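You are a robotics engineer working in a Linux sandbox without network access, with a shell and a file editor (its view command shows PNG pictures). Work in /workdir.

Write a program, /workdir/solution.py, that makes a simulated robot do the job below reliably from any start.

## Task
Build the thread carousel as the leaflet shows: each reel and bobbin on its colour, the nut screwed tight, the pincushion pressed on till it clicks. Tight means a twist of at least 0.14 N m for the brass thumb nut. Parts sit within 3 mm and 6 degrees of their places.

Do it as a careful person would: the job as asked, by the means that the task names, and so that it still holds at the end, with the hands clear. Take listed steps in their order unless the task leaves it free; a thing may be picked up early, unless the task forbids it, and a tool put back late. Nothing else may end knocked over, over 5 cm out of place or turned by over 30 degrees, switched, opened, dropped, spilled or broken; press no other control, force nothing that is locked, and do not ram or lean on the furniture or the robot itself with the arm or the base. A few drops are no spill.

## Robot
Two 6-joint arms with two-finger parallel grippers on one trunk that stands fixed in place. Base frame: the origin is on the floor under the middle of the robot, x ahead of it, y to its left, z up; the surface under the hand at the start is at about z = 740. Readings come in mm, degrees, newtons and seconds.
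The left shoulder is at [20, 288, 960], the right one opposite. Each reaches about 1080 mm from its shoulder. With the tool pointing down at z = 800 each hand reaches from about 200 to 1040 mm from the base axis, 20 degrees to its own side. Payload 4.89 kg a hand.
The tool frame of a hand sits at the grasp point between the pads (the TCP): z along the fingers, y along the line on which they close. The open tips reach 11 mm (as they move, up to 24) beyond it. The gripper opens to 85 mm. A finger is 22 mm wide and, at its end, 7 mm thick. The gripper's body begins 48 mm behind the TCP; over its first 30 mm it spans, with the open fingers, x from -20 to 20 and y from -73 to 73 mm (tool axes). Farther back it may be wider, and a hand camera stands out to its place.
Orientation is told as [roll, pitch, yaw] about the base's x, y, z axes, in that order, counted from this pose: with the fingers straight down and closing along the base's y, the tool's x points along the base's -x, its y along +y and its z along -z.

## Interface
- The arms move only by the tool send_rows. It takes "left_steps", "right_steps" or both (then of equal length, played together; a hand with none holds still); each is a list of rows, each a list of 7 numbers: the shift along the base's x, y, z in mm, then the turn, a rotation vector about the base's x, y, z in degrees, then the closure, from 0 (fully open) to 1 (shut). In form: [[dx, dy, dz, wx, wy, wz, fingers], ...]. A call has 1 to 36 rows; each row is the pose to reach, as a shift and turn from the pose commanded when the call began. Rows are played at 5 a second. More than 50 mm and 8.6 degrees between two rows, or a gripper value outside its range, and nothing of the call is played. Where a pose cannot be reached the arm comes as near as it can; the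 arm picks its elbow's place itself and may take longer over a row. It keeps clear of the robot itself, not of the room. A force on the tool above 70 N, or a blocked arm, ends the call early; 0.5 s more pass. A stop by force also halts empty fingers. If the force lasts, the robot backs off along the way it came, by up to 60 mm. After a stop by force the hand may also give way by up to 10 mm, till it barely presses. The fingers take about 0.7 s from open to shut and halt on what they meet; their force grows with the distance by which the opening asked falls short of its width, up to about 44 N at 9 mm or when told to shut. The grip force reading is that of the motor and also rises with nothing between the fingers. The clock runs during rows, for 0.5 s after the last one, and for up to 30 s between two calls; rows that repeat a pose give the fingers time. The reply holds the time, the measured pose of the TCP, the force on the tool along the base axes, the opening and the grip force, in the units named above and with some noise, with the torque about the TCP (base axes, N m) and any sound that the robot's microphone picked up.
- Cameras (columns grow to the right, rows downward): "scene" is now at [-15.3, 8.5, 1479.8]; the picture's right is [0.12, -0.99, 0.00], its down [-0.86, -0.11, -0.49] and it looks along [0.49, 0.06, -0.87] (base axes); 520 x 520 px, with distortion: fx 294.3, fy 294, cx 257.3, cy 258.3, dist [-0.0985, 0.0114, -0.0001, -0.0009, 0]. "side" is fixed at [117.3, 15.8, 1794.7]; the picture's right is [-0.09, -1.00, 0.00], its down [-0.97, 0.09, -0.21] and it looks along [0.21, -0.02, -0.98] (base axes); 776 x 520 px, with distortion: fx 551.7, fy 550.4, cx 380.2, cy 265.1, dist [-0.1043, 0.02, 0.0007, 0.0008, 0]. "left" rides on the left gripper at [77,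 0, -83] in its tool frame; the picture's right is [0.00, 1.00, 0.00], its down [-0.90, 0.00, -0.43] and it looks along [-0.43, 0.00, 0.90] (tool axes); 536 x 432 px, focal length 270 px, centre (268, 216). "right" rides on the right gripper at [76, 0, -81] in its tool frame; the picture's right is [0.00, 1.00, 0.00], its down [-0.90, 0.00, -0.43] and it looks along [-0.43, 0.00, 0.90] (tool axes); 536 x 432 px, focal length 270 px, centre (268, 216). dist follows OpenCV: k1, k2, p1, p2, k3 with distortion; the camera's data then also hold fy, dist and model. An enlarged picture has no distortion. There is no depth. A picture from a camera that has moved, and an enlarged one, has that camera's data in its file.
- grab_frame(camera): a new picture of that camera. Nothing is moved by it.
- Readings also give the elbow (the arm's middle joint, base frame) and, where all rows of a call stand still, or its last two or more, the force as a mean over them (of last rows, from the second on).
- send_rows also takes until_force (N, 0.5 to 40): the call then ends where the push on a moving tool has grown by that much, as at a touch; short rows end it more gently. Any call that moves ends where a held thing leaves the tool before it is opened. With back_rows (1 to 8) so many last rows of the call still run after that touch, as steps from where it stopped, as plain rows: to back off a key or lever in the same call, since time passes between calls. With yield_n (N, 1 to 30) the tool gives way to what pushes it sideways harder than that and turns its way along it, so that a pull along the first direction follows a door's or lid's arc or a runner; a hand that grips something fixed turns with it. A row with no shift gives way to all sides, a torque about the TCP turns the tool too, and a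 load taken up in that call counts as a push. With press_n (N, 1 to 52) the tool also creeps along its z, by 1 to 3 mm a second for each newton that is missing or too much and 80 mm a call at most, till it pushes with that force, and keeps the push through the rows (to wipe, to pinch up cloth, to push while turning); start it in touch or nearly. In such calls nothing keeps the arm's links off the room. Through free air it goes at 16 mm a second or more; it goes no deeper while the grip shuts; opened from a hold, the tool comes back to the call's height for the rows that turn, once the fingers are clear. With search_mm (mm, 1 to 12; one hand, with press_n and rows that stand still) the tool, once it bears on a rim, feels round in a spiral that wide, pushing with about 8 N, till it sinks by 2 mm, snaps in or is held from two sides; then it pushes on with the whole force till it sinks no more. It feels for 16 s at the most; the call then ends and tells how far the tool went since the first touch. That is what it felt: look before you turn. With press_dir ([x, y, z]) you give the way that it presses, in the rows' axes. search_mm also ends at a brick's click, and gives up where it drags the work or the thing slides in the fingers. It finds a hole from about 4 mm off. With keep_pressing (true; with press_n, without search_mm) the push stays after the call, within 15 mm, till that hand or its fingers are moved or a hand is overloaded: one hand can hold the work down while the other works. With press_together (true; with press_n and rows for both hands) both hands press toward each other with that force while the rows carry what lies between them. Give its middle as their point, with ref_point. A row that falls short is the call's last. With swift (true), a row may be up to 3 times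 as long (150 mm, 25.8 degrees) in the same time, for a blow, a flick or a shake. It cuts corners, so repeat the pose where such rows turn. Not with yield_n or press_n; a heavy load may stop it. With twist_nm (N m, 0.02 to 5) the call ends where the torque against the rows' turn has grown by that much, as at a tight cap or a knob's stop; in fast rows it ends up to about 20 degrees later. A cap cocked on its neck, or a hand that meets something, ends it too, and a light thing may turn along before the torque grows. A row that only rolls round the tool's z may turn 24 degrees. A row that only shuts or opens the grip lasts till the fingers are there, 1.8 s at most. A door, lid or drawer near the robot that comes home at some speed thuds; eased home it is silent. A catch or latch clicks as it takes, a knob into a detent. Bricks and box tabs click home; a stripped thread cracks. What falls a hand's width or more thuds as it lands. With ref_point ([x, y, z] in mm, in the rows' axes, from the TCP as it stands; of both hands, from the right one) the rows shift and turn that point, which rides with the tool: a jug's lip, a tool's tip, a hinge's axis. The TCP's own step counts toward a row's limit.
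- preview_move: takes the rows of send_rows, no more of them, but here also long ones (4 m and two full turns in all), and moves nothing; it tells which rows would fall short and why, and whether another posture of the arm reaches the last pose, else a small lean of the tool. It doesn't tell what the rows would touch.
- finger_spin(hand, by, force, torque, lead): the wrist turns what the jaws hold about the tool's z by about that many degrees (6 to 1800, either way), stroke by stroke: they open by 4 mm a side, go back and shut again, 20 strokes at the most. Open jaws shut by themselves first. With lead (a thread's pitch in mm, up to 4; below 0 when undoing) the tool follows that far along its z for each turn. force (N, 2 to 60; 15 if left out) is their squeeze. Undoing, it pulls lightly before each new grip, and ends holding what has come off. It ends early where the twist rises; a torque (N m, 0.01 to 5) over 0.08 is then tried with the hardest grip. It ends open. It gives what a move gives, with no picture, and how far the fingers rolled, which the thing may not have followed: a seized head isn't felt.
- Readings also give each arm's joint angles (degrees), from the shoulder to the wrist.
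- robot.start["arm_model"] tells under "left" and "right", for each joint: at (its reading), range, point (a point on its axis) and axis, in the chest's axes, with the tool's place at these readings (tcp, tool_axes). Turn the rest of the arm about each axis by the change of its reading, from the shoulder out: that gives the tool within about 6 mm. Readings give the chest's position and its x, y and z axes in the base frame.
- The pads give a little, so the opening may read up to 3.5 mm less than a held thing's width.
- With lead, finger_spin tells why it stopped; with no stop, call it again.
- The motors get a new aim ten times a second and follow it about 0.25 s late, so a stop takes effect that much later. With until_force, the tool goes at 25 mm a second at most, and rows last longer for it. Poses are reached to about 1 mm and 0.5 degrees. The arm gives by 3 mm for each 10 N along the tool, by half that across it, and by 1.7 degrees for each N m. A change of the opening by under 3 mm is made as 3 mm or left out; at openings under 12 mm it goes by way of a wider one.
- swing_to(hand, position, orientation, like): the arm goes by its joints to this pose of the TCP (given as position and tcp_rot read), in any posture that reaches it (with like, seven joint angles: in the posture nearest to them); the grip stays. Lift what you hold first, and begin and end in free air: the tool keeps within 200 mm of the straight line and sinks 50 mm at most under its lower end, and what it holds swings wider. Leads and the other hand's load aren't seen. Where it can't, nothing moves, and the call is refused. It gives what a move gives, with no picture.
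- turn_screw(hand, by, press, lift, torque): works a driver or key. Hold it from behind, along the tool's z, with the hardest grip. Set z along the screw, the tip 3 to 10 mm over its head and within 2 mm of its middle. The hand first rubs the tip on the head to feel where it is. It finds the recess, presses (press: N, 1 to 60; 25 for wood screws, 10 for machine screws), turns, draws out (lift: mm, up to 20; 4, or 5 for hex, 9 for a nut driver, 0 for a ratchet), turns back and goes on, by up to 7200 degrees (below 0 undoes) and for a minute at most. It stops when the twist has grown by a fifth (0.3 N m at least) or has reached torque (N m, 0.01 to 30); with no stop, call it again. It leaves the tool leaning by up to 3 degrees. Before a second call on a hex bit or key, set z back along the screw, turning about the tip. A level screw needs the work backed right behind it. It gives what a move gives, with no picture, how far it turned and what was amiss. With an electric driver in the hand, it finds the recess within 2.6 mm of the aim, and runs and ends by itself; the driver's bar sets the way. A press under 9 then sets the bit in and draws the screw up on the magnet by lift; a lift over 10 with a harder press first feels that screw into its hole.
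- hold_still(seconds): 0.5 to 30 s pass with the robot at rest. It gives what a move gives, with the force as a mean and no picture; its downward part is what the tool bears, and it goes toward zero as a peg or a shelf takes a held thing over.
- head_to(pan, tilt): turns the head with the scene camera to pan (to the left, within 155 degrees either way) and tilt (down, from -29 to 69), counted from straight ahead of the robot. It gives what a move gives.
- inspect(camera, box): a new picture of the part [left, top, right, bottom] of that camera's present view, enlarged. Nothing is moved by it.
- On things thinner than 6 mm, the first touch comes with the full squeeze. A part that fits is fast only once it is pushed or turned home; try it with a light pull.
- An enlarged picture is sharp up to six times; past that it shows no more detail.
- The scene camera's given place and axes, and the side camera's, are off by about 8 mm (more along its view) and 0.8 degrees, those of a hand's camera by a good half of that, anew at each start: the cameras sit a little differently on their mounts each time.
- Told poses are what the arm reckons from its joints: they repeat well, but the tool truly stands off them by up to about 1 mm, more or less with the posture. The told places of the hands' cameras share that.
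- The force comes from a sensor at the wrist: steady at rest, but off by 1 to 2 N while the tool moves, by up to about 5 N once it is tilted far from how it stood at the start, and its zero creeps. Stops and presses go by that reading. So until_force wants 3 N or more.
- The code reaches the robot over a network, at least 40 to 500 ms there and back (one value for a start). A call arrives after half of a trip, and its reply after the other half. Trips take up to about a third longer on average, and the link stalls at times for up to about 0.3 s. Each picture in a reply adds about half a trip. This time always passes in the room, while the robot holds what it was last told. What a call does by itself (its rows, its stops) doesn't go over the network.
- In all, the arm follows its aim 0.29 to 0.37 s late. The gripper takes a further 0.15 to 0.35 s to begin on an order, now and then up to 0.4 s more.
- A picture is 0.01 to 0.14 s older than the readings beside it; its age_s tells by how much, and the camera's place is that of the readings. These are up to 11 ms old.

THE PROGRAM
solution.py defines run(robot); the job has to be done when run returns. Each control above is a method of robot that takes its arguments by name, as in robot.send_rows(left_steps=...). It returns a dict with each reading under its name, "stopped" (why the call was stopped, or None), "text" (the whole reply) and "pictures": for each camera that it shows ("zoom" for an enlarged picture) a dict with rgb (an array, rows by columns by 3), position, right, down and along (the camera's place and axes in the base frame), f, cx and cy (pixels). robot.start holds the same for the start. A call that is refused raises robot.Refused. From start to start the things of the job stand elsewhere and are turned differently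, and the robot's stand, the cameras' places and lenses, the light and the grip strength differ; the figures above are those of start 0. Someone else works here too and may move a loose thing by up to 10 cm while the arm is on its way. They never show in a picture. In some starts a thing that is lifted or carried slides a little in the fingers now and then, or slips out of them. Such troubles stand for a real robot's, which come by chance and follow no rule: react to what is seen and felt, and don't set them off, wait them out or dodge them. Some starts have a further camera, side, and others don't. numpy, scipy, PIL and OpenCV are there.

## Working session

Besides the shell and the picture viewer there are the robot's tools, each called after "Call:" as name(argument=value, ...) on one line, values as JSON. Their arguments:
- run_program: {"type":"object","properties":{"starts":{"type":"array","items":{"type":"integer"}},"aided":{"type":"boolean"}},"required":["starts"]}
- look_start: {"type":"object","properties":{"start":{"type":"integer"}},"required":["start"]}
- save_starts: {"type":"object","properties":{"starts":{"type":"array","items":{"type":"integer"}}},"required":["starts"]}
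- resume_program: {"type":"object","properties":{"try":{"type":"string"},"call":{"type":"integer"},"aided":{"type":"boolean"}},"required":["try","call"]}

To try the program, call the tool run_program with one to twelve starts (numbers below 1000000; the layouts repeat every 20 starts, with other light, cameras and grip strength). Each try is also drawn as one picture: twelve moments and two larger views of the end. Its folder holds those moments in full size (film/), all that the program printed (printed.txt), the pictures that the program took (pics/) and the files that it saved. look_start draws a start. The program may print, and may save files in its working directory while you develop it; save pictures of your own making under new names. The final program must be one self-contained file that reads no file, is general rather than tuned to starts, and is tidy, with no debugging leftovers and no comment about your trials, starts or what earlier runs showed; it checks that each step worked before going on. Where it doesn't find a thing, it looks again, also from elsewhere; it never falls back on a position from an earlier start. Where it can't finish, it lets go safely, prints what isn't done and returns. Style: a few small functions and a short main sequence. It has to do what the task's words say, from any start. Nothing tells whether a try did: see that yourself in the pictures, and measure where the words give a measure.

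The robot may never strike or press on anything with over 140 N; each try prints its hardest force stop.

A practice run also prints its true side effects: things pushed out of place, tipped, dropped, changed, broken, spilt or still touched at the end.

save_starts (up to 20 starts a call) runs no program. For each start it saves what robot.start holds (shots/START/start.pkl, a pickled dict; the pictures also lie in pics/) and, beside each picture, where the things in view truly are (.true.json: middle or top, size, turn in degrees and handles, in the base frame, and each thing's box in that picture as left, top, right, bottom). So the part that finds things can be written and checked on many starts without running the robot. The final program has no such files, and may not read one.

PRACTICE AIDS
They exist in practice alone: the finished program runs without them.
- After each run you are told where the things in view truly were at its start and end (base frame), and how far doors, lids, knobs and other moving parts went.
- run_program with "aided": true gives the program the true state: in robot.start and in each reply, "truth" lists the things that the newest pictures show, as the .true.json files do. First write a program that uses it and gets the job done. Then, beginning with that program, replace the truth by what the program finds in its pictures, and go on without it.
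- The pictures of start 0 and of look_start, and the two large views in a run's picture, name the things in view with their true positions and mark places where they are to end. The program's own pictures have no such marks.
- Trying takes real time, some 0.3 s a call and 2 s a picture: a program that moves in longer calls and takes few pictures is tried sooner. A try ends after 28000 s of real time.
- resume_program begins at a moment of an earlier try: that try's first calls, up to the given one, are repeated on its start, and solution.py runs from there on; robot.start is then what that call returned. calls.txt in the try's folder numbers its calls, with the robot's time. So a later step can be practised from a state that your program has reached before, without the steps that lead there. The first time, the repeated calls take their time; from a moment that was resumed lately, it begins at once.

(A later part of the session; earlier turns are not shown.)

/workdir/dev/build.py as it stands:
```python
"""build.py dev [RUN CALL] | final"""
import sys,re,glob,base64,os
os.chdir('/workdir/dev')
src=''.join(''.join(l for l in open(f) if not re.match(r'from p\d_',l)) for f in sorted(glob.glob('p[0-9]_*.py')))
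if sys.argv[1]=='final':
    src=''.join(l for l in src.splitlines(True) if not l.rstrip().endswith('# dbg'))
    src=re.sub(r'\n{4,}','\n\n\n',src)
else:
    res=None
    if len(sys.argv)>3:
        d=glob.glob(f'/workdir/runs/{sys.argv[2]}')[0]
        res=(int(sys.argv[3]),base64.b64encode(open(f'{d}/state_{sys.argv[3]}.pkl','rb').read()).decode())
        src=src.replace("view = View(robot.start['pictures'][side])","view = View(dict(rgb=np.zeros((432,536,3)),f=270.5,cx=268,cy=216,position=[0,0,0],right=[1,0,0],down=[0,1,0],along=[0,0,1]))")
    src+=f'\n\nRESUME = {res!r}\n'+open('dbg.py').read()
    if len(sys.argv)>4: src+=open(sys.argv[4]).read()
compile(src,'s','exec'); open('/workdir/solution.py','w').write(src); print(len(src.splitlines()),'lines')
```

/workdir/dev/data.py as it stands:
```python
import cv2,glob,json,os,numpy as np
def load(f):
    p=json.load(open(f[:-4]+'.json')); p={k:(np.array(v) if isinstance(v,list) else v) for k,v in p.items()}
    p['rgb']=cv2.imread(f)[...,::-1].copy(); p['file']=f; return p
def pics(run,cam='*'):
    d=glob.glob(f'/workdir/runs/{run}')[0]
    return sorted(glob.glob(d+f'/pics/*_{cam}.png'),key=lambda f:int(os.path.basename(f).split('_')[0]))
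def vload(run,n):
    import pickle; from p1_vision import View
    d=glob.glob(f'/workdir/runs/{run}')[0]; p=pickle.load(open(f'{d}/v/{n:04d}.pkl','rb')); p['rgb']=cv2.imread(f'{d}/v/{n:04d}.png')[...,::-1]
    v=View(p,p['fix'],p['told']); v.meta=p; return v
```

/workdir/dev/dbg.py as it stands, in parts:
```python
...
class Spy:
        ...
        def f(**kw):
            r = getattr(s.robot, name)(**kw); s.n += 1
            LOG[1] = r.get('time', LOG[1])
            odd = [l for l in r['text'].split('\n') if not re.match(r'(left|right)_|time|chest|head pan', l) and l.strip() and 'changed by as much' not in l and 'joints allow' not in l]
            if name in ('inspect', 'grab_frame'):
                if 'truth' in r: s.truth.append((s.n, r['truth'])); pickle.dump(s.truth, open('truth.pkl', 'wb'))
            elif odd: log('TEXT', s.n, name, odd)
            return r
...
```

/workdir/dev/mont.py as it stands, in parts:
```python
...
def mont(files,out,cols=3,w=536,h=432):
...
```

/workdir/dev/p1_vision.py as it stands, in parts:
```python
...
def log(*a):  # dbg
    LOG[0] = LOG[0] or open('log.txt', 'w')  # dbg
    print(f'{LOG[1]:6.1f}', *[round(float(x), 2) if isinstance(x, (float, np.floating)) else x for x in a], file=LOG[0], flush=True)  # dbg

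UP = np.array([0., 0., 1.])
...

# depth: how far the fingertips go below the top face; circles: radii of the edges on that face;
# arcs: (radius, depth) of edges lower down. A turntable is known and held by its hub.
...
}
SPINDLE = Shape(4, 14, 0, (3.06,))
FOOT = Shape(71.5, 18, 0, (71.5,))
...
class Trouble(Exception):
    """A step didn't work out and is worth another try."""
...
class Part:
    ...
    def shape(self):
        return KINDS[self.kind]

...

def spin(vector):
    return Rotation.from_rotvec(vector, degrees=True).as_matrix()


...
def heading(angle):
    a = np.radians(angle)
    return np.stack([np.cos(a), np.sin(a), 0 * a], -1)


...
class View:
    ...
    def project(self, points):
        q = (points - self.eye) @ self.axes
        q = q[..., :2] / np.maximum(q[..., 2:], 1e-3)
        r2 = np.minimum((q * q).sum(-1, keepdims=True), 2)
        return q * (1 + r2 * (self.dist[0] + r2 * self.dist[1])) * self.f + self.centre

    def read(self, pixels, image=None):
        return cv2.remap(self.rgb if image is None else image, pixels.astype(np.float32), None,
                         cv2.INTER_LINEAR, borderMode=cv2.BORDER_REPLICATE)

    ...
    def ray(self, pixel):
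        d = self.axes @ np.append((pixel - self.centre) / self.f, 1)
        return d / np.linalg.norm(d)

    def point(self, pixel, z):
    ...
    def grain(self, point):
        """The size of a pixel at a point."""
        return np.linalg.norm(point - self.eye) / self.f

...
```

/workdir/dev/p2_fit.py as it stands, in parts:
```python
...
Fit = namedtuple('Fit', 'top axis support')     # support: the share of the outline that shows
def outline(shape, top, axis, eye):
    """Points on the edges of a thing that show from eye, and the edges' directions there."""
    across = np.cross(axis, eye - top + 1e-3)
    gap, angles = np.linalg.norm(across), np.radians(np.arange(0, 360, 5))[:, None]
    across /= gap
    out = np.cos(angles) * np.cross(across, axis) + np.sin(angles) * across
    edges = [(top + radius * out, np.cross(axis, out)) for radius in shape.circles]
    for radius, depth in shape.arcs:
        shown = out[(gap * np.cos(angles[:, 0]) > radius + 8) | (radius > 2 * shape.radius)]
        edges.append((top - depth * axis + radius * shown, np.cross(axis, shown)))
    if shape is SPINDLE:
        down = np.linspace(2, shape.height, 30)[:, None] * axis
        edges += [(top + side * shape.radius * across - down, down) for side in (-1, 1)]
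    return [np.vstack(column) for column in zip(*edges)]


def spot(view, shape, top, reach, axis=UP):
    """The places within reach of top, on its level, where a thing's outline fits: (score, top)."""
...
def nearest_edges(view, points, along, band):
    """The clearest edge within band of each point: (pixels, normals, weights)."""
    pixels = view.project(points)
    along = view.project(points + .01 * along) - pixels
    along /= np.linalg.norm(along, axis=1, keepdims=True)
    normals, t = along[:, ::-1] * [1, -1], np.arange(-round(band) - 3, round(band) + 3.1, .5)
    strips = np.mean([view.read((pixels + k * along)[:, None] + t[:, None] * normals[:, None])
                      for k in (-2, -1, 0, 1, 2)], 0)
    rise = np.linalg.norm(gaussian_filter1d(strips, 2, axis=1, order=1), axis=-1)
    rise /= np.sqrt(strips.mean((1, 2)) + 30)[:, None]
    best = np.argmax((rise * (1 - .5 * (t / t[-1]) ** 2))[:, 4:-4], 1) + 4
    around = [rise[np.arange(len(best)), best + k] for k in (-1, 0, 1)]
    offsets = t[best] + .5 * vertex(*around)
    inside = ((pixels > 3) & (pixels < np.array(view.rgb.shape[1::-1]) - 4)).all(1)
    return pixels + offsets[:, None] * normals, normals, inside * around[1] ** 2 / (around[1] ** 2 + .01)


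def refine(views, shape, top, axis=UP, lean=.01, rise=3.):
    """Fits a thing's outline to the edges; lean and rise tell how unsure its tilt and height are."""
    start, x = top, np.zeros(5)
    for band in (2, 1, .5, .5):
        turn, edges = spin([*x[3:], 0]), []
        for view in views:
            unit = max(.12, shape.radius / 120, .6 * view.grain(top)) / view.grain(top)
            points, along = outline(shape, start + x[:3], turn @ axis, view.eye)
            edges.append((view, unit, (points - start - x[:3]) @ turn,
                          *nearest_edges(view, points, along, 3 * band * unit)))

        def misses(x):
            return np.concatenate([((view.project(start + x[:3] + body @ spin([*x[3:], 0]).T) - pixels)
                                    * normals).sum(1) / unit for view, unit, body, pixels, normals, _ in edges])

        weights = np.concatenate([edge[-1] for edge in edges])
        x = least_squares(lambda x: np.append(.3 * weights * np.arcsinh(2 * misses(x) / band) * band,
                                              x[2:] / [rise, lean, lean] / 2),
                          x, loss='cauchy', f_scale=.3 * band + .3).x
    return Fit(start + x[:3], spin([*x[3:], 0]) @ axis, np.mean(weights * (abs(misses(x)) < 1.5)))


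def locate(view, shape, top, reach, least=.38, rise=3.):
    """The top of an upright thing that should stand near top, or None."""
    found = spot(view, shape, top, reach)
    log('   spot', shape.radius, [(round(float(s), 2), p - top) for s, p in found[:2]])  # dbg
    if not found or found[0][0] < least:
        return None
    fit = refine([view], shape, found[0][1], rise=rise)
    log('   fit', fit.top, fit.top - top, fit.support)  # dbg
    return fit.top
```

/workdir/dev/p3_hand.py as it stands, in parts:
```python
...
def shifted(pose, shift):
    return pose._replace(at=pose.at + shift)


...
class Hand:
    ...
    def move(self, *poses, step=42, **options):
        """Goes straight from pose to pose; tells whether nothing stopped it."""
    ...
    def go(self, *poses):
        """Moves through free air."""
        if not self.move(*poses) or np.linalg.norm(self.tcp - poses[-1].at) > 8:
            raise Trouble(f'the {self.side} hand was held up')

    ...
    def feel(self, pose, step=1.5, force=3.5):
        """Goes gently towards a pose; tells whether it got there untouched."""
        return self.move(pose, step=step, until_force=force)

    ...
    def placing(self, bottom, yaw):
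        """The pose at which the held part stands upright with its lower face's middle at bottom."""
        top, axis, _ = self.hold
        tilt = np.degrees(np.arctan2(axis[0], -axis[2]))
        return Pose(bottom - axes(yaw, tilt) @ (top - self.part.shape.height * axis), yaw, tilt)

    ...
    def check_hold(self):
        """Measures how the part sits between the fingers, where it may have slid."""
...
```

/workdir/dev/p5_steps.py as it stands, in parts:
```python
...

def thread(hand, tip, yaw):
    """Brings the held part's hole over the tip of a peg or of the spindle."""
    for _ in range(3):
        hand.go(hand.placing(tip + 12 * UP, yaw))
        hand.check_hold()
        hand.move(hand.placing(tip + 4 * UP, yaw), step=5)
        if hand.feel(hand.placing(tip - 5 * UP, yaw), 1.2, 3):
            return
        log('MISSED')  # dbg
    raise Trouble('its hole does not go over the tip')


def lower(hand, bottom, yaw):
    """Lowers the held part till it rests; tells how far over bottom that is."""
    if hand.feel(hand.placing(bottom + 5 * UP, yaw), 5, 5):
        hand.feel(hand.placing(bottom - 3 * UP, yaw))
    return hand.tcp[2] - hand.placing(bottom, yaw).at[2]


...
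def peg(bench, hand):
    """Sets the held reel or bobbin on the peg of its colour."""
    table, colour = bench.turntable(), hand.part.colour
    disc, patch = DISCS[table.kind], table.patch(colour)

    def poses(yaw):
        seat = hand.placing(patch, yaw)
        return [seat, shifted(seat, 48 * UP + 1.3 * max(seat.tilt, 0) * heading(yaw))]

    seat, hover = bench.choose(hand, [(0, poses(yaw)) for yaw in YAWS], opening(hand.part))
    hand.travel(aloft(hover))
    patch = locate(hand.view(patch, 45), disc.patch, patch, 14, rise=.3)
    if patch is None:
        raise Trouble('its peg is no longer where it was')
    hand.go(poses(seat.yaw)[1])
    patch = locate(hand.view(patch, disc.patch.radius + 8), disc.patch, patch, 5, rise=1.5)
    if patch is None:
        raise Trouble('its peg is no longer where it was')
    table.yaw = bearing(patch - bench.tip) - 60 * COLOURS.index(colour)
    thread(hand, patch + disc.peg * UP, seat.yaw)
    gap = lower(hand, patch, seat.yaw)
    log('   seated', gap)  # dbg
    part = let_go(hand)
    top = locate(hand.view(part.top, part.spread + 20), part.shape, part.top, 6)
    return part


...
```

View /tmp/a.png

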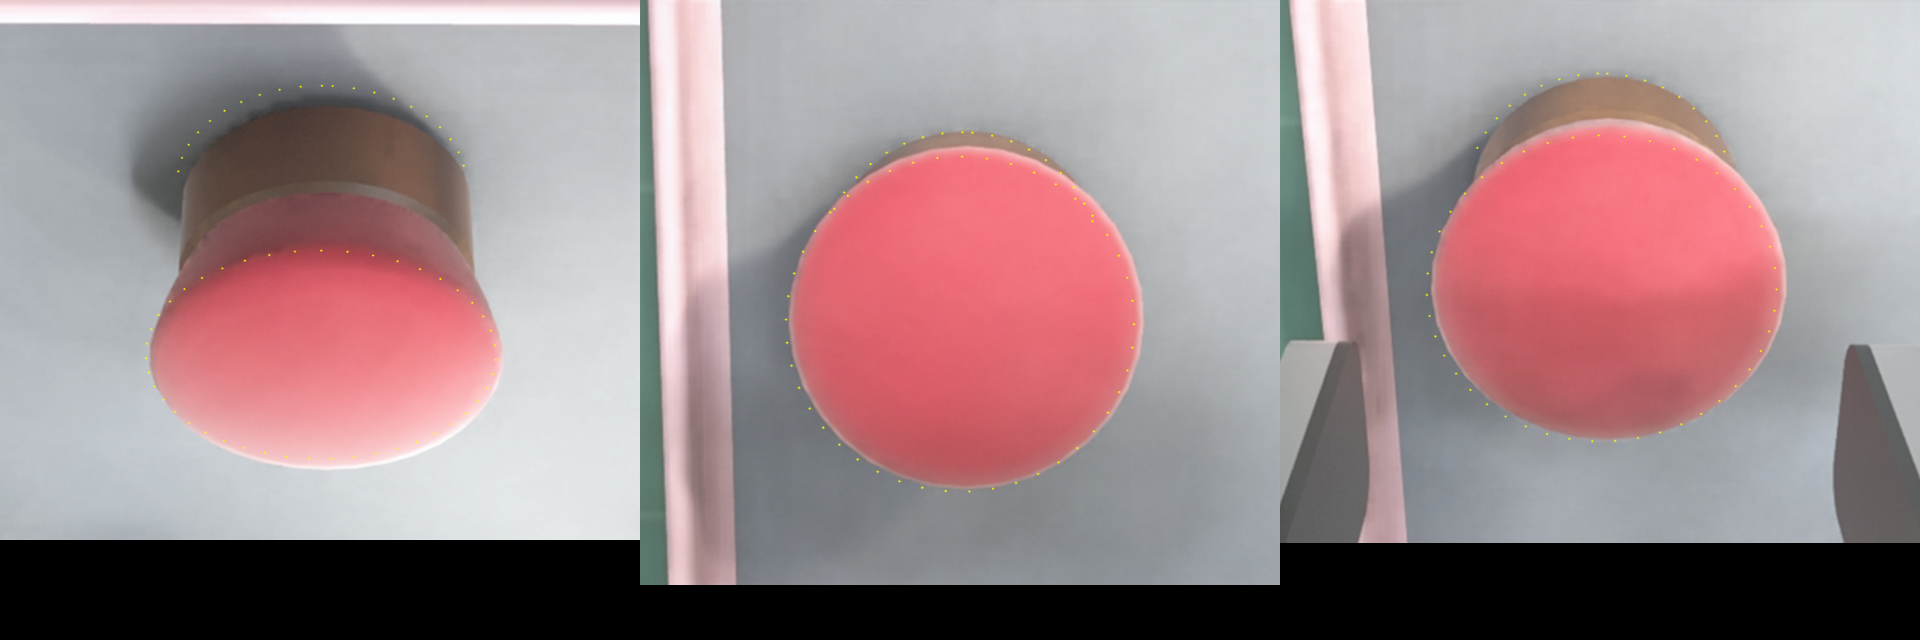

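```bash
cd /workdir/dev && python3 - <<'EOF'
import re
s=open('p1_vision.py').read()
a=s.index("# depth: how far"); b=s.index("SPINDLE = ")
s=s[:a]+'''# depth: how far the fingertips go below the top face; circles: radii of the edges on that face, of
# which the first lies lower by chamfer or is rounded by bulge; arcs: (radius, depth) of edges that
# show on the near side. A turntable is known by its hub, the pincushion by its widest ring.
Shape = namedtuple('Shape', 'radius height depth circles arcs chamfer bulge', defaults=[(), 0, 0])
KINDS = {
    'ring': Shape(15, 10, 8, (15, 4.45), [(15, 9.1)], .9),
    'spacer': Shape(11, 40, 12, (11, 4.45), [(10, 0), (11, 39)], 1),
    'collar': Shape(12, 12, 9.5, (12, 4.45), [(12, 11.15)], .85),
    'nut': Shape(15, 14, 10, (14.8, 4.27), [(14.8, 10.1)]),
    'reel': Shape(15, 38, 17, (14.95, 10.9, 3.25), [(14.95, 36)], .65),
    'bobbin': Shape(10.25, 12, 9.6, (10.25, 2.97), [(10.25, 11.6)]),
    'pincushion': Shape(22.5, 27, 18, (22.5,), [(20, 25.5)], bulge=9),
    'large turntable': Shape(12.4, 28, 17.5, (12.3, 4.3), [(72, 21)]),
    'small turntable': Shape(10.9, 26, 14, (10.6, 4.3), [(54, 20)]),
    'large patch': Shape(17.3, 8, 0, (17.3,)),
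    'small patch': Shape(13, 6, 0, (13,)),
}
'''+s[b:]
open('p1_vision.py','w').write(s)
s=open('p2_fit.py').read()
s=s.replace('''    edges = [(top + radius * out, np.cross(axis, out)) for radius in shape.circles]
    for radius, depth in shape.arcs:
        shown = out[(gap * np.cos(angles[:, 0]) > radius + 8) | (radius > 2 * shape.radius)]
''','''    along = np.cross(axis, out)
    rim = top - shape.chamfer * axis + (shape.circles[0] - shape.bulge) * out
    edges = [(rim + shape.bulge * unit(np.cross(along, eye - rim)), along)]
    edges += [(top + radius * out, along) for radius in shape.circles[1:]]
    for radius, depth in shape.arcs:
        shown = out[(gap * np.cos(angles[:, 0]) > radius + 8) | (radius > 2 * shape.radius)]
''')
a=s.index("def refine"); b=s.index("def locate")
s=s[:a]+'''def refine(views, shape, top, axis=UP, lean=.01, rise=3.):
    """Fits a thing's outline to the edges; lean and rise tell how unsure its tilt and height are."""
    x = np.zeros(5)
    for band in (2, 1, .5, .5):
        turn, edges = spin([*x[3:], 0]), []
        for view in views:
            scale = max(.12, shape.radius / 120, .6 * view.grain(top)) / view.grain(top)
            points, along = outline(shape, top + x[:3], turn @ axis, view.eye)
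            edges.append((view, scale, (points - top - x[:3]) @ turn,
                          *nearest_edges(view, points, along, 3 * band * scale)))

        def misses(x):
            return np.concatenate([((view.project(top + x[:3] + body @ spin([*x[3:], 0]).T) - pixels)
                                    * normals).sum(1) / scale for view, scale, body, pixels, normals, _ in edges])

        weights = np.concatenate([edge[-1] for edge in edges])
        x = least_squares(lambda x: np.append(.25 * band * weights * np.arctan(1.5 * misses(x) / band),
                                              x[2:] / [rise, lean, lean] / 2), x).x
    return Fit(top + x[:3], spin([*x[3:], 0]) @ axis, np.mean(weights * (abs(misses(x)) < 1.5)))


'''+s[b:]
s=s.replace('''    along = view.project(points + .01 * along) - pixels
    along /= np.linalg.norm(along, axis=1, keepdims=True)
''','''    along = unit(view.project(points + .01 * along) - pixels)
''')
open('p2_fit.py','w').write(s)
s=open('p1_vision.py').read()
s=s.replace('''def spin(vector):''','''def unit(vectors):
    return vectors / np.linalg.norm(vectors, axis=-1, keepdims=True)


def spin(vector):''')
s=s.replace('''        d = self.axes @ np.append((pixel - self.centre) / self.f, 1)
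        return d / np.linalg.norm(d)
''','''        return unit(self.axes @ np.append((pixel - self.centre) / self.f, 1))
''')
open('p1_vision.py','w').write(s)
EOF
cat > t10.py <<'EOF'
from data import *; from p3_hand import *; from mont import mont
import p2_fit; p2_fit.log=lambda *a:0
R='010_start0'; Q='009_start0'
def draw(v,shape,fit,S=2):
    im=cv2.resize((255*(v.rgb/255)**.7).astype(np.uint8)[...,::-1],None,fx=S,fy=S,interpolation=cv2.INTER_CUBIC).copy()
    for p in v.project(outline(shape,fit.top,fit.axis,v.eye)[0])[::2]:
        cv2.circle(im,tuple(((p+.5)*S*8-4).astype(int)),16,(0,255,255),-1,cv2.LINE_AA,3)
    return im[:,100:-100]
L=[('bobbin',R,34,36,42,[312,-165,757]),('nut',R,58,60,66,[484,-72,759]),('pincushion',R,80,82,88,[390,-268,772]),('collar',R,105,107,None,[573.5,279.5,752]),
('spacer',R,117,119,125,[432.6,214.6,785]),('spacer',Q,223,225,231,[432.6,214.6,785]),('small turntable',R,136,138,144,[295.7,376.7,771]),('large turntable',Q,51,53,59,[451.8,376.7,773]),
('ring',Q,25,27,33,[384.5,231.5,755]),('reel',Q,78,80,86,[570.3,-150.5,778]),('reel',Q,102,104,110,[409,-99.5,783]),('reel',Q,126,128,134,[485.5,-219,783]),('reel',Q,150,152,158,[422,-153.5,783])]
ims=[]
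for kind,run,a,b,c,top in L:
    sh=KINDS[kind]; top=np.array(top,float); out=[]
    for n in (a,b):
        v=vload(run,n); s,p=spot(v,sh,top,8)[0]; f=refine([v],sh,p,rise=3); out+=[f'{s:.2f}',f.top-top,f'{f.support:.2f}']
    print(kind,*out)
    if c:
        grip=[l for l in open(f'/workdir/runs/{run}/log.txt').read().split(f'pic {b}\n')[1].split('\n') if 'move' in l][1]
        num=[float(x) for x in re.findall(r'-?\d+\.?\d*',grip)] if (re:=__import__('re')) else 0
        tcp=np.array(num[1:4])+num[6:9]; v=vload(run,c); m=v.meta; T=m['tool']
        exp=T.T@(f.top-tcp); t=m['tcp']+T@exp; ax=T@m['hold'][1]
        s,p=spot(v,sh,t,10,ax)[0]; g=refine([v],sh,p,ax,lean=6)
        print('     hold',f'{s:.2f}',exp,'moved',T.T@(g.top-t),'tilt',np.degrees(T.T@(g.axis-ax))[:2],'bottom',T.T@(g.top-t-sh.height*(g.axis-ax)),f'{g.support:.2f}')
        ims.append(draw(v,sh,g))
mont(ims[:10],'/tmp/a.png',5,400,400)
EOF
python3 t10.py
```

```text
bobbin 0.78 [ 0.33 -0.69  1.06] 1.00 0.77 [ 0.07 -0.8  -0.51] 0.96
     hold 0.64 [-0.8  -0.45 15.91] moved [-1.02  0.52  1.54] tilt [1.24 0.12] bottom [-1.28  0.49  1.53] 0.85
nut 0.64 [ 0.55  0.13 -2.5 ] 0.76 0.63 [0.03 0.77 1.41] 0.71
     hold 0.36 [-0.27  0.12 13.29] moved [ 0.43 -0.11  0.31] tilt [0.14 0.49] bottom [ 0.4  -0.23  0.31] 0.60
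pincushion 0.83 [ 0.17 -0.4   2.79] 0.99 0.79 [ 0.4   0.52 -0.45] 0.75
     hold 0.55 [-2.55  0.48 10.85] moved [ 0.01 -0.46  0.93] tilt [1.86 0.75] bottom [-0.87 -0.81  0.91] 0.64
collar 0.61 [ 0.59 -0.55 -0.35] 0.67 0.71 [ 0.24 -0.27  0.18] 0.82
spacer 0.70 [ 0.05 -0.37 -1.07] 0.83 0.62 [ 0.1   0.11 -0.28] 0.83
     hold 0.65 [ 1.4   0.21 10.48] moved [-0.81 -0.15  0.21] tilt [-0.17  0.23] bottom [-0.7  -0.31  0.21] 0.91
spacer 0.69 [ 0.09  0.11 -1.09] 0.83 0.66 [0.1  0.08 0.22] 0.81
     hold 0.67 [2.19 0.03 7.09] moved [-0.63 -0.02  0.93] tilt [-0.15 -0.03] bottom [-0.53 -0.    0.93] 0.91
small turntable 0.76 [0.01 0.18 0.54] 0.87 0.64 [0.05 0.09 0.26] 0.72
     hold 0.51 [-0.84  0.13 13.25] moved [-0.1  -0.09  0.15] tilt [0.21 0.03] bottom [-0.19 -0.11  0.12] 0.59
large turntable 0.72 [ 0.32 -0.4  -0.54] 0.86 0.60 [-0.03  0.2  -0.99] 0.73
     hold 0.60 [ 1.9  -0.21 12.38] moved [ 0.08  0.19 -0.35] tilt [-0.13 -0.13] bottom [ 0.15  0.26 -0.27] 0.81
ring 0.79 [ 0.33 -0.39  1.41] 1.00 0.76 [-0.21  0.1   0.01] 0.98
     hold 0.63 [-4.22 -0.25 17.02] moved [-0.27  0.26  0.38] tilt [0.09 0.04] bottom [-0.29  0.25  0.36] 0.87
reel 0.78 [ 0.1  -0.69 -0.59] 0.99 0.78 [-0.03 -0.24  0.02] 0.98
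     hold 0.64 [-0.63 -0.23  7.78] moved [ 0.49  0.21 -0.36] tilt [-0.67 -0.08] bottom [ 0.93  0.26 -0.36] 0.91
reel 0.76 [ 0.15 -0.49 -0.17] 0.93 0.78 [ 0.09 -0.24  0.32] 0.96
     hold 0.68 [-0.58 -0.47  8.28] moved [ 0.33  0.36 -0.05] tilt [-0.61 -0.5 ] bottom [ 0.73  0.69 -0.05] 0.90
reel 0.73 [ 0.03 -0.93 -0.62] 0.85 0.82 [ 0.35 -0.49  0.55] 0.91
     hold 0.67 [-0.86 -0.24  8.05] moved [0.4  0.14 0.03] tilt [-0.34 -0.41] bottom [0.62 0.42 0.03] 0.91
reel 0.81 [ 0.04 -0.44 -0.88] 0.96 0.75 [ 0.18 -0.16  0.01] 0.96
     hold 0.61 [-0.37 -0.07  7.19] moved [0.13 0.08 0.07] tilt [-0.39  0.15] bottom [ 0.39 -0.02  0.07] 0.87
```

View /tmp/a.png

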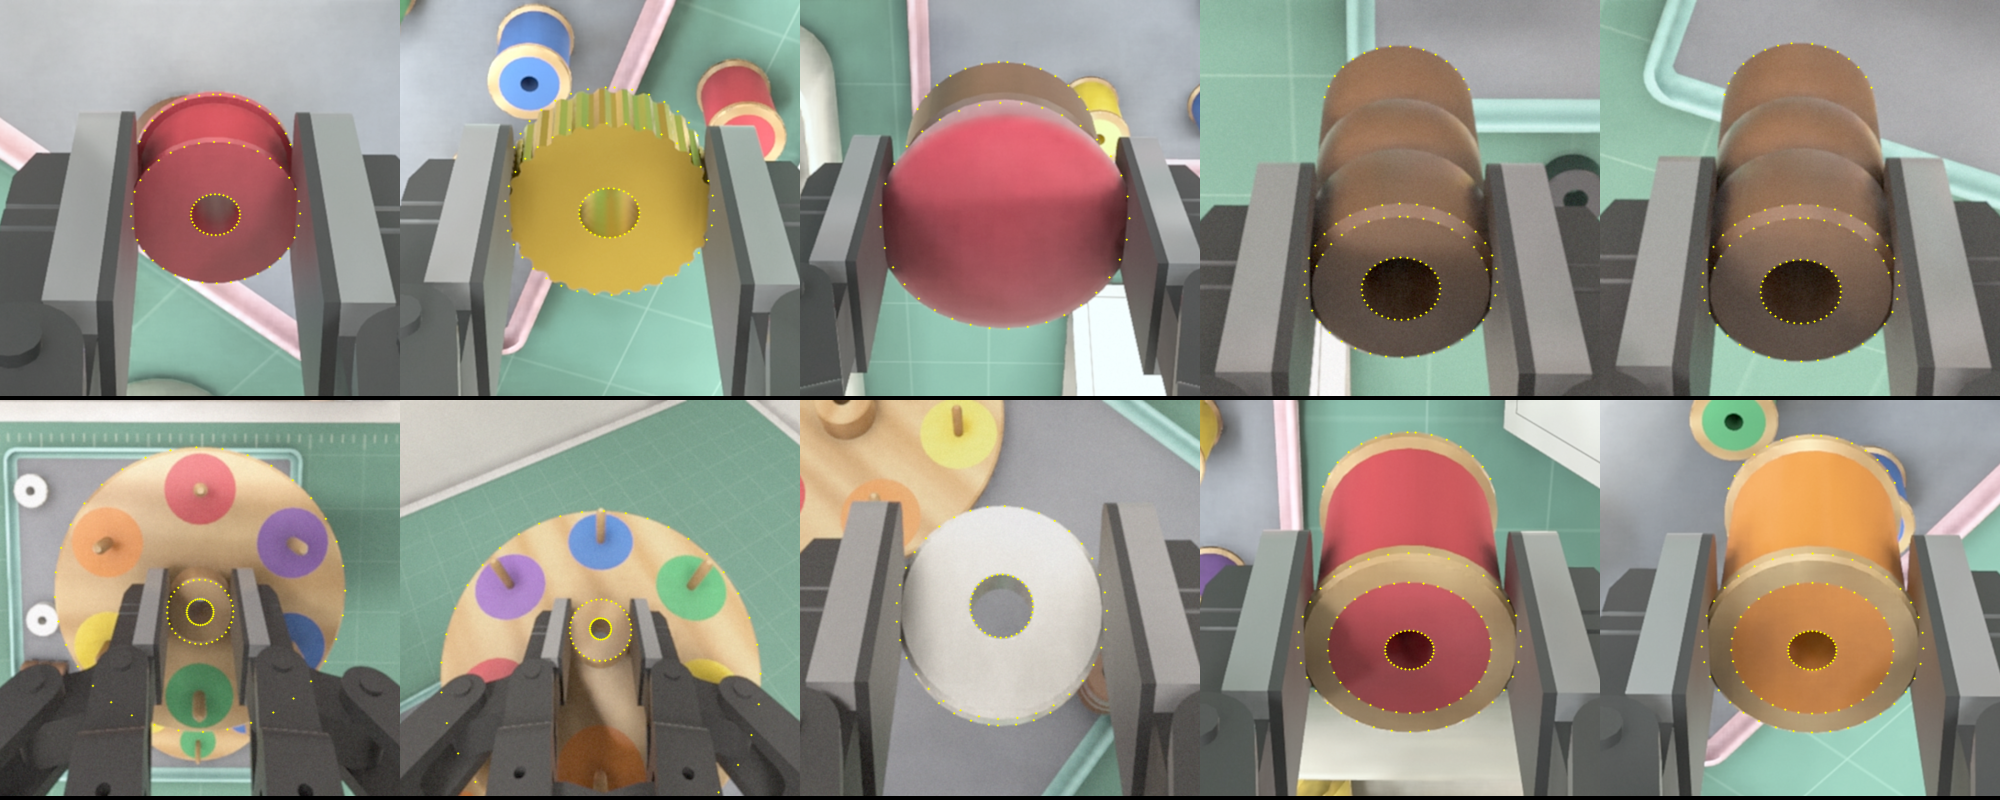

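```bash
cd /workdir/dev && cat > t11.py <<'EOF'
import p2_fit, numpy as np
o=p2_fit.outline
def outline(shape,top,axis,eye):
    p,a=o(shape,top,axis,eye); ac=p2_fit.unit(np.cross(axis,eye-top+1e-3))
    m=abs(abs((p-top)@ac)-shape.radius)>1.2
    return p[m],a[m]
p2_fit.outline=outline
exec(open('t10.py').read().replace("ims[:10],'/tmp/a.png',5,400,400","[ims[0],ims[1]],'/tmp/a.png',2,900,900"))
EOF
python3 t11.py
```

```text
bobbin 0.76 [ 0.34 -0.68  1.07] 1.00 0.76 [ 0.04 -0.78 -0.45] 0.95
     hold 0.70 [-0.76 -0.46 15.85] moved [0.1  0.45 0.02] tilt [-0.17  0.05] bottom [0.13 0.44 0.02] 0.93
nut 0.66 [ 0.55  0.19 -2.69] 0.82 0.63 [0.05 0.73 1.32] 0.72
     hold 0.39 [-0.32  0.12 13.38] moved [ 0.48 -0.11  0.22] tilt [0.14 0.37] bottom [ 0.44 -0.2   0.22] 0.67
pincushion 0.84 [ 0.1  -0.33  1.91] 0.94 0.80 [ 0.41  0.52 -0.47] 0.83
     hold 0.54 [-2.55  0.48 10.86] moved [-0.15 -0.6   0.7 ] tilt [1.06 0.13] bottom [-0.65 -0.66  0.7 ] 0.71
collar 0.65 [ 0.57 -0.55 -1.82] 0.62 0.71 [ 0.17 -0.28  0.28] 0.83
spacer 0.70 [ 0.09 -0.48 -1.94] 0.79 0.63 [ 0.03  0.11 -0.17] 0.82
     hold 0.68 [ 1.47  0.21 10.37] moved [-0.86 -0.15  0.3 ] tilt [-0.17  0.24] bottom [-0.74 -0.31  0.3 ] 0.98
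spacer 0.71 [ 0.16  0.01 -2.17] 0.82 0.65 [0.06 0.06 0.3 ] 0.82
     hold 0.70 [2.24 0.03 7.01] moved [-0.66 -0.02  0.99] tilt [-0.15 -0.03] bottom [-0.56 -0.    0.99] 0.97
small turntable 0.75 [0.05 0.22 0.67] 0.82 0.67 [0.05 0.09 0.26] 0.75
     hold 0.51 [-0.83  0.13 13.25] moved [-0.1  -0.09  0.16] tilt [0.21 0.04] bottom [-0.19 -0.11  0.12] 0.60
large turntable 0.72 [ 0.26 -0.44 -0.43] 0.83 0.61 [-0.03  0.2  -1.  ] 0.77
     hold 0.60 [ 1.88 -0.21 12.39] moved [ 0.1   0.2  -0.38] tilt [-0.13 -0.12] bottom [ 0.16  0.26 -0.3 ] 0.81
ring 0.78 [ 0.33 -0.39  1.3 ] 1.00 0.75 [-0.21  0.11 -0.  ] 0.99
     hold 0.69 [-4.23 -0.25 17.03] moved [-0.27  0.26  0.37] tilt [0.09 0.02] bottom [-0.28  0.26  0.35] 0.93
reel 0.78 [ 0.11 -0.69 -0.72] 0.99 0.78 [-0.03 -0.26 -0.02] 0.98
     hold 0.67 [-0.65 -0.23  7.82] moved [ 0.52  0.2  -0.41] tilt [-0.68 -0.1 ] bottom [ 0.96  0.26 -0.42] 0.97
reel 0.76 [ 0.15 -0.49 -0.1 ] 0.94 0.78 [ 0.1  -0.25  0.3 ] 0.95
     hold 0.72 [-0.6  -0.47  8.3 ] moved [ 0.35  0.36 -0.08] tilt [-0.61 -0.51] bottom [ 0.75  0.69 -0.09] 0.95
reel 0.72 [ 0.2  -0.91  0.55] 0.82 0.82 [ 0.33 -0.44  0.64] 0.90
     hold 0.70 [-0.81 -0.24  7.96] moved [0.36 0.15 0.11] tilt [-0.33 -0.43] bottom [0.58 0.43 0.1 ] 0.96
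reel 0.81 [ 0.04 -0.44 -0.79] 0.99 0.74 [ 0.2  -0.17 -0.03] 0.96
     hold 0.63 [-0.39 -0.07  7.23] moved [ 0.23  0.08 -0.06] tilt [-0.49  0.05] bottom [ 0.55  0.04 -0.07] 0.93
```

View /tmp/a.png

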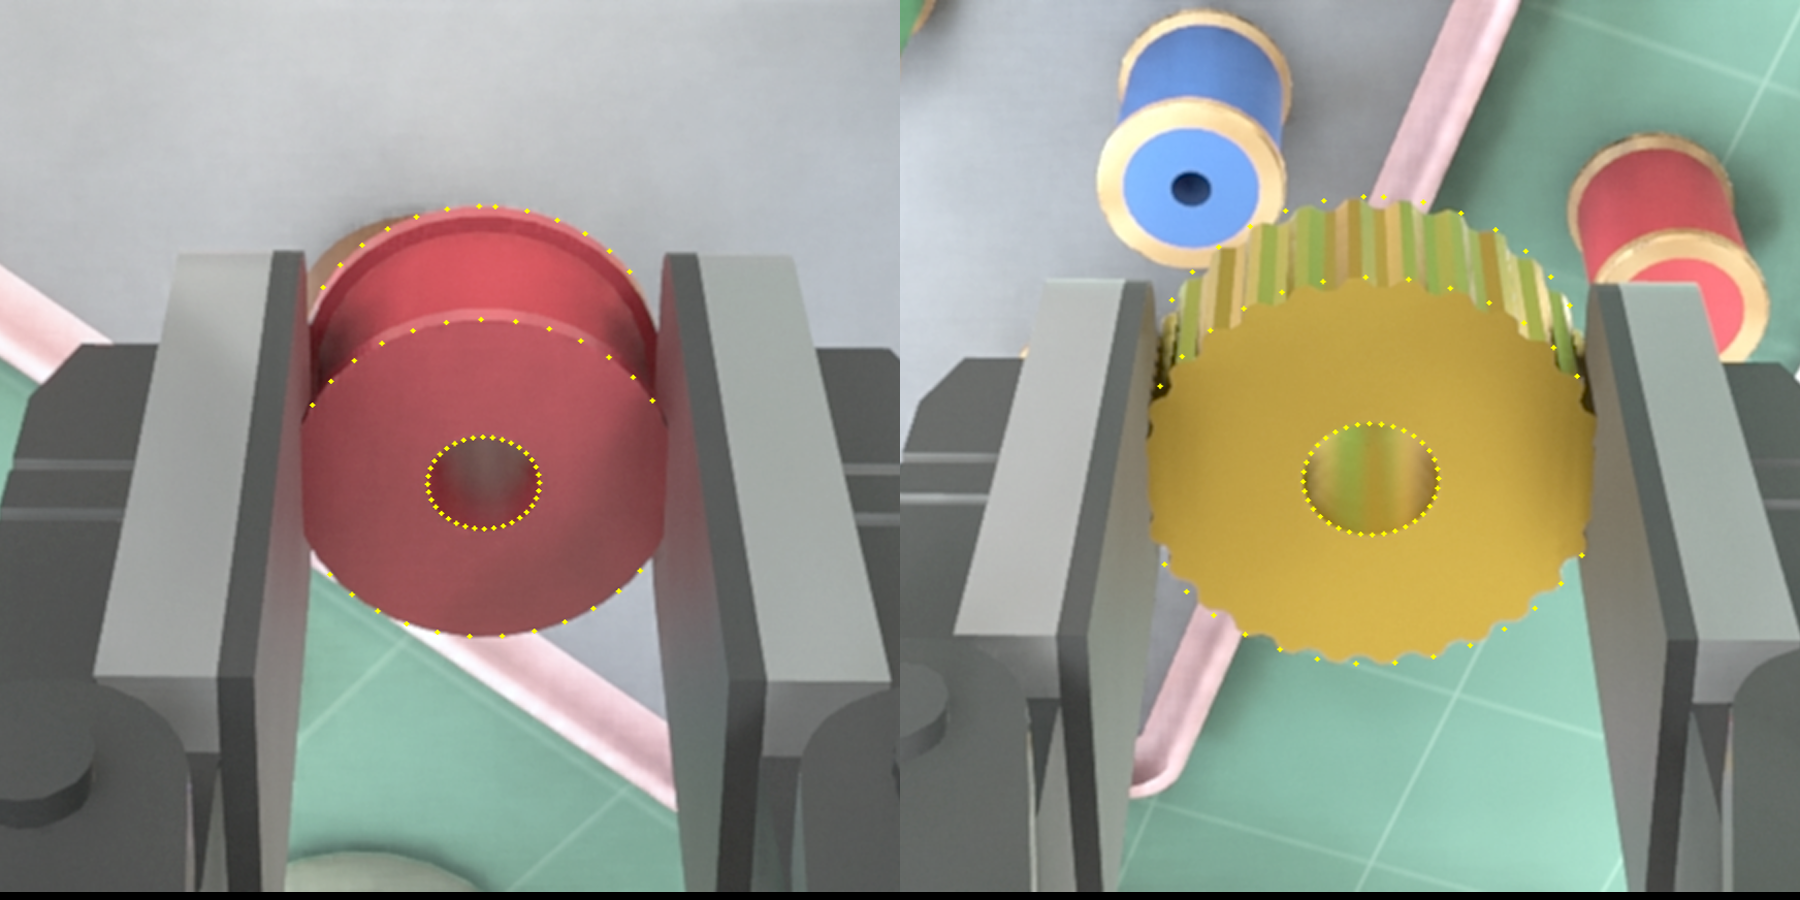

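```bash
cd /workdir/dev && python3 - <<'EOF'
s=open('p1_vision.py').read()
s=s.replace("(14.8, 4.27), [(14.8, 10.1)]","(14.6, 4.27), [(14.6, 10.1)]").replace("[(14.95, 36)]","[(14.95, 36.4)]")
open('p1_vision.py','w').write(s)
s=open('p2_fit.py').read()
s=s.replace('''    return [np.vstack(column) for column in zip(*edges)]
''','''    points, along = (np.vstack(column) for column in zip(*edges))
    clear = (abs(abs((points - top) @ across) - shape.radius) > 1.2) | (shape.depth == 0)   # of the pads
    return points[clear], along[clear]
''')
open('p2_fit.py','w').write(s)
s=open('p5_steps.py').read()
a=s.index("def thread"); b=s.index("def lower")
s=s[:a]+'''def thread(hand, tip, yaw):
    """Brings the held part's hole over the tip of a peg or of the spindle, probing around it if
    need be; gives the place where it went on."""
    for turn in (None, 0, 180, 60, 240, 120, 300):
        place = tip if turn is None else tip + 1.5 * heading(yaw + turn)
        hand.go(hand.placing(place + 12 * UP, yaw))
        hand.check_hold()
        hand.move(hand.placing(place + 4 * UP, yaw), step=5)
        if hand.feel(hand.placing(place - 6 * UP, yaw), 1.2, 4):
            return place
        log('MISSED')  # dbg
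        hand.move(shifted(hand.pose, 6 * UP))
    raise Trouble('its hole does not go over the tip')


'''+s[b:]
s=s.replace("bottom - 3 * UP, yaw))\n    return","bottom - 5 * UP, yaw))\n    return")
s=s.replace("    thread(hand, tip, yaw)\n","    tip = thread(hand, tip, yaw)\n")
s=s.replace("    thread(hand, patch + disc.peg * UP, seat.yaw)\n","    patch = thread(hand, patch + disc.peg * UP, seat.yaw) - disc.peg * UP\n")
open('p5_steps.py','w').write(s)
EOF
python3 build.py dev '009_start0' 220
```

```text
1101 lines
```

Call:
resume_program(try="009_start0", call=220)

```text
start 0: the program ran to its end; ended at 770 s after 242 calls; force stops 0; side effects: none; picture: runs/011_start0/film.png
truly, at the start (base frame, mm): carousel foot middle [396.0, 100.0, 826.0], turned -10.0 degrees; white bearing ring middle [264.0, 225.0, 750.0], turned 79.0 degrees; large turntable middle [451.0, 377.0, 763.0], turned -90.0 degrees; long brown spacer middle [432.0, 215.0, 765.0], turned 116.0 degrees; white bearing ring middle [384.0, 232.0, 750.0], turned -40.0 degrees; small turntable middle [295.0, 377.0, 758.0], turned -90.0 degrees; black collar middle [573.0, 280.0, 746.0], turned -118.0 degrees; red cotton reel middle [570.0, -150.0, 759.0], turned 39.0 degrees; red plastic bobbin middle [312.0, -165.0, 751.0], turned -10.0 degrees; orange cotton reel middle [409.0, -99.0, 764.0], turned -2.0 degrees; orange plastic bobbin middle [306.0, -345.0, 746.0], turned 6.0 degrees; yellow cotton reel middle [486.0, -219.0, 764.0], turned -90.0 degrees; yellow plastic bobbin middle [256.0, -80.0, 751.0], turned -11.0 degrees; green cotton reel middle [422.0, -153.0, 764.0], turned -90.0 degrees; green plastic bobbin middle [249.0, -257.0, 751.0], turned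 56.0 degrees; blue cotton reel middle [486.0, -153.0, 764.0], turned -90.0 degrees
truly, at the end (base frame, mm): carousel foot middle [396.0, 100.0, 826.0], turned -10.0 degrees; white bearing ring middle [396.0, 101.0, 841.0], turned 81.0 degrees; large turntable middle [396.0, 100.0, 786.0], turned -90.0 degrees; long brown spacer middle [396.0, 101.0, 816.0], turned 113.0 degrees; white bearing ring middle [396.0, 101.0, 763.0], turned -39.0 degrees; small turntable middle [396.0, 101.0, 859.0], turned -89.0 degrees; black collar middle [396.0, 100.0, 878.0], turned -118.0 degrees; red cotton reel middle [344.0, 101.0, 795.0], turned 79.0 degrees; red plastic bobbin middle [356.0, 100.0, 860.0], turned 3.0 degrees; orange cotton reel middle [370.0, 56.0, 795.0], turned -22.0 degrees; orange plastic bobbin middle [377.0, 67.0, 860.0], turned -42.0 degrees; yellow cotton reel middle [421.0, 55.0, 795.0], turned -49.0 degrees; yellow plastic bobbin middle [416.0, 67.0, 860.0], turned -20.0 degrees; green cotton reel middle [448.0, 101.0, 795.0], turned -30.0 degrees; green plastic bobbin middle [434.0, 101.0, 860.0], turned 97.0 degrees; blue cotton reel middle [422.0, 145.0, 795.0], turned -30.0 degrees
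```

```bash
cd /workdir/dev; grep -E "STEP|SAVE|fit|hold|TROUBLE|STOP|TEXT|MISS|short|seated" ../runs/011_start0/log.txt | cut -c1-190 | sed -n '1,75p'; tail -5 ../runs/011_start0/log.txt | cut -c1-200
```

```text
   0.0 SAVE 220
   0.0 STEP spacer None
 381.5    fit [432.78 214.76 782.8 ] [-0.14  0.34 -0.03] 0.84
 384.9    fit [432.97 214.5  785.19] [ 0.19 -0.26  2.39] 0.81
 394.9    hold spacer 0.65 [-0.84  0.01 12.58] moved [-0.49  0.21  0.77] [-0.16  0.24 -0.  ] [0.07 0.28] 0.98
 399.4    tip fit [396.72 100.06 913.84] [0.7  0.22 0.84] 0.69
 402.6    hold spacer 0.73 [-0.29  0.01 11.8 ] moved [ 0.54 -0.   -0.79] [ 0.25 -0.04  0.  ] [-0.59 -0.1 ] 0.87
 407.3    short 22
 418.7    fit [397.12  99.62 835.68] [ 0.4  -0.44 -0.32] 0.72
 418.7 SAVE 246
 418.7 STEP ring None
 421.1    fit [264.77 223.95 752.43] [ 0.51 -0.34  0.02] 0.82
 425.5    fit [264.52 224.84 755.06] [-0.25  0.88  2.63] 0.98
 435.2    hold ring 0.58 [ 4.34  0.01 14.9 ] moved [ 0.08 -0.03 -0.33] [ 0.34 -0.14  0.  ] [ 0.02 -0.37] 0.83
 440.6    tip fit [396.7   99.99 912.39] [-0.02 -0.07 -0.61] 0.77
 443.8    hold ring 0.63 [ 4.34  0.02 14.87] moved [ 0.    0.01 -0.03] [-0.02  0.28 -0.  ] [-0.33  0.1 ] 0.87
 448.6    short 8
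 457.4    fit [396.68  99.72 846.86] [-0.02 -0.27  0.86] 0.72
 457.4 SAVE 270
 457.4 STEP small turntable None
 460.7    fit [296.26 376.51 768.46] [ 0.75 -0.49  0.02] 0.7
 464.0    fit [295.73 377.06 771.17] [-0.52  0.55  2.71] 0.7
 474.3    hold small turntable 0.55 [-0.53  0.09 12.8 ] moved [-0.21 -0.43 -0.22] [0.24 0.21 0.09] [-0.39 -0.07] 0.66
 480.2    tip fit [396.72 100.12 913.13] [0.02 0.13 0.13] 0.87
 483.8    hold small turntable 0.59 [-0.49  0.03 12.81] moved [ 0.04 -0.06  0.01] [-0.04 -0.05 -0.01] [-0.28  0.03] 0.62
 488.6    short 0
 494.0   move left [398.6  103.64 879.18] 60.0 20.32 err [ 0.2  -0.44  5.72] [ 0.1  -0.12  0.1 ] F [-0.4  0.8  1.3] w 21.6 STOP
 494.0    seated 0.72
 499.2    fit [397.23  99.31 872.52] [ 0.52 -0.81  0.52] 0.48
 499.2 SAVE 295
 499.2 STEP bobbin red
 506.1    fit [ 312.17 -165.9   757.48] [-0.05  0.04  0.02] 1.0
 510.4    fit [ 312.06 -165.86  756.84] [-0.11  0.05 -0.65] 0.96
 520.2    hold bobbin 0.64 [-0.05  0.04 14.7 ] moved [0.01 0.31 0.43] [-0.26  0.58  0.  ] [0.95 0.08] 0.92
 523.3    fit [358.53  99.05 851.99] [ 1.11 -1.04 -0.01] 1.0
 525.1    fit [358.42  99.43 852.74] [-0.1   0.38  0.75] 1.0
 526.7    hold bobbin 0.72 [-1.03  0.08 16.  ] moved [-0.98  0.04  1.31] [ 2.99 -0.49  0.05] [-2.35  2.07] 0.86
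 533.9   move right [358.14  99.59 875.77] -40.0 2.53 err [0.26 0.01 3.63] [0.2  0.07 0.3 ] F [0.3 0.2 0.7] w 20.4 STOP
 533.9    seated -1.37
 538.5    fit [357.97  99.75 865.13] [-0.75  0.24  1.76] 0.91
 538.5 SAVE 319
 538.5 STEP bobbin orange
 542.5    fit [ 306.18 -345.4   753.44] [-0.15 -0.27  0.01] 1.0
 545.9    fit [ 305.75 -345.27  752.25] [-0.43  0.13 -1.19] 0.98
 556.1    hold bobbin 0.61 [-2.58 -0.03 17.8 ] moved [-0.68 -0.38  0.88] [1.65 0.18 0.63] [-1.27  1.07] 0.89
 559.9    fit [376.96  65.7  851.98] [-0.72 -0.04 -0.02] 0.91
 561.8    fit [377.18  65.78 852.33] [0.22 0.09 0.35] 0.93
 563.4    hold bobbin 0.72 [-3.03  0.04 18.12] moved [-0.46  0.07  0.32] [-0.42  0.09 -0.16] [ 0.09 -0.38] 0.93
 570.3   move right [377.18  62.02 877.32] -90.0 21.32 err [ 0.22 -0.12  3.98] [ 0.3  -0.02  0.4 ] F [ 1.  -1.   0.7] w 20.4 STOP
 570.3    seated -1.02
 575.0    fit [377.38  66.26 865.01] [-0.13  0.61  1.69] 0.91
 575.0 SAVE 342
 575.0 STEP bobbin yellow
 578.0    fit [256.22 -81.02 757.44] [-0.12  0.19  0.01] 0.79
 583.3    fit [256.29 -80.44 756.8 ] [ 0.06  0.57 -0.63] 0.95
 592.9    hold bobbin 0.62 [ 0.07  0.02 14.82] moved [-0.12 -0.08  0.02] [-0.49 -0.08  0.  ] [ 0.57 -0.18] 0.93
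 595.8    fit [417.17  65.79 852.02] [ 0.58 -0.42  0.02] 0.46
 597.6    fit [416.41  66.04 853.48] [-0.76  0.25  1.46] 0.92
 599.2    hold bobbin 0.66 [ 0.05  0.02 14.89] moved [-0.03 -0.01  0.07] [ 0.23  0.32 -0.  ] [-0.1   0.39] 0.88
 606.1   move right [416.36  66.12 875.37] -20.0 -0.47 err [-0.06  0.08  4.33] [-0.2   0.17  0.2 ] F [0.7 0.2 0. ] w 20.4 STOP
 606.1    seated -0.67
 610.5    fit [416.06  66.47 866.08] [-0.26  0.31  1.28] 0.9
 610.5 SAVE 365
 610.5 STEP bobbin green
 613.8    fit [ 249.33 -258.49  757.9 ] [ 0.02 -0.81  0.  ] 0.84
 617.2    fit [ 249.03 -257.23  756.95] [-0.3   1.26 -0.94] 0.99
 627.2    hold bobbin 0.64 [-1.84 -0.04 18.11] moved [-0.05 -0.03  0.81] [ 1.55 -0.16  0.6 ] [-1.62  0.43] 0.87
 631.0    fit [435.9   99.96 851.94] [-0.12 -0.17 -0.06] 0.98
 632.9    fit [435.57 100.53 852.34] [-0.33  0.57  0.41] 0.99
 634.6    hold bobbin 0.67 [-1.99 -0.04 18.24] moved [-0.15  0.    0.13] [-0.04  0.29 -0.02] [-0.06 -0.18] 0.96
 642.7   move right [440.22 102.27 877.01] 20.0 21.92 err [-0.52  0.13  4.59] [-0.4  -0.02 -0.2 ] F [1.1 0.2 1.7] w 20.4 STOP
 642.7    seated -0.41
 647.2    fit [434.45 100.08 865.5 ] [-0.65 -0.49  1.57] 0.89
 647.2 SAVE 389
 647.2 STEP bobbin blue
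 766.3    pic 461
 766.3    spot 12 [(0.47, array([-0.02, -0.53,  0.  ])), (0.2, array([3.65, 0.37, 0.  ]))]
 766.3    fit [397.01  99.47 882.7 ] [ 0.49 -0.4  -1.3 ] 0.68
 766.3 SAVE 461
 770.0   move left [ 430.  540. 1060.] 0 0 err [-0.8  0.   0.2] [ 0.  -0.2  0.2] F [-0.1 -0.3  0.3] w 32.5 
```

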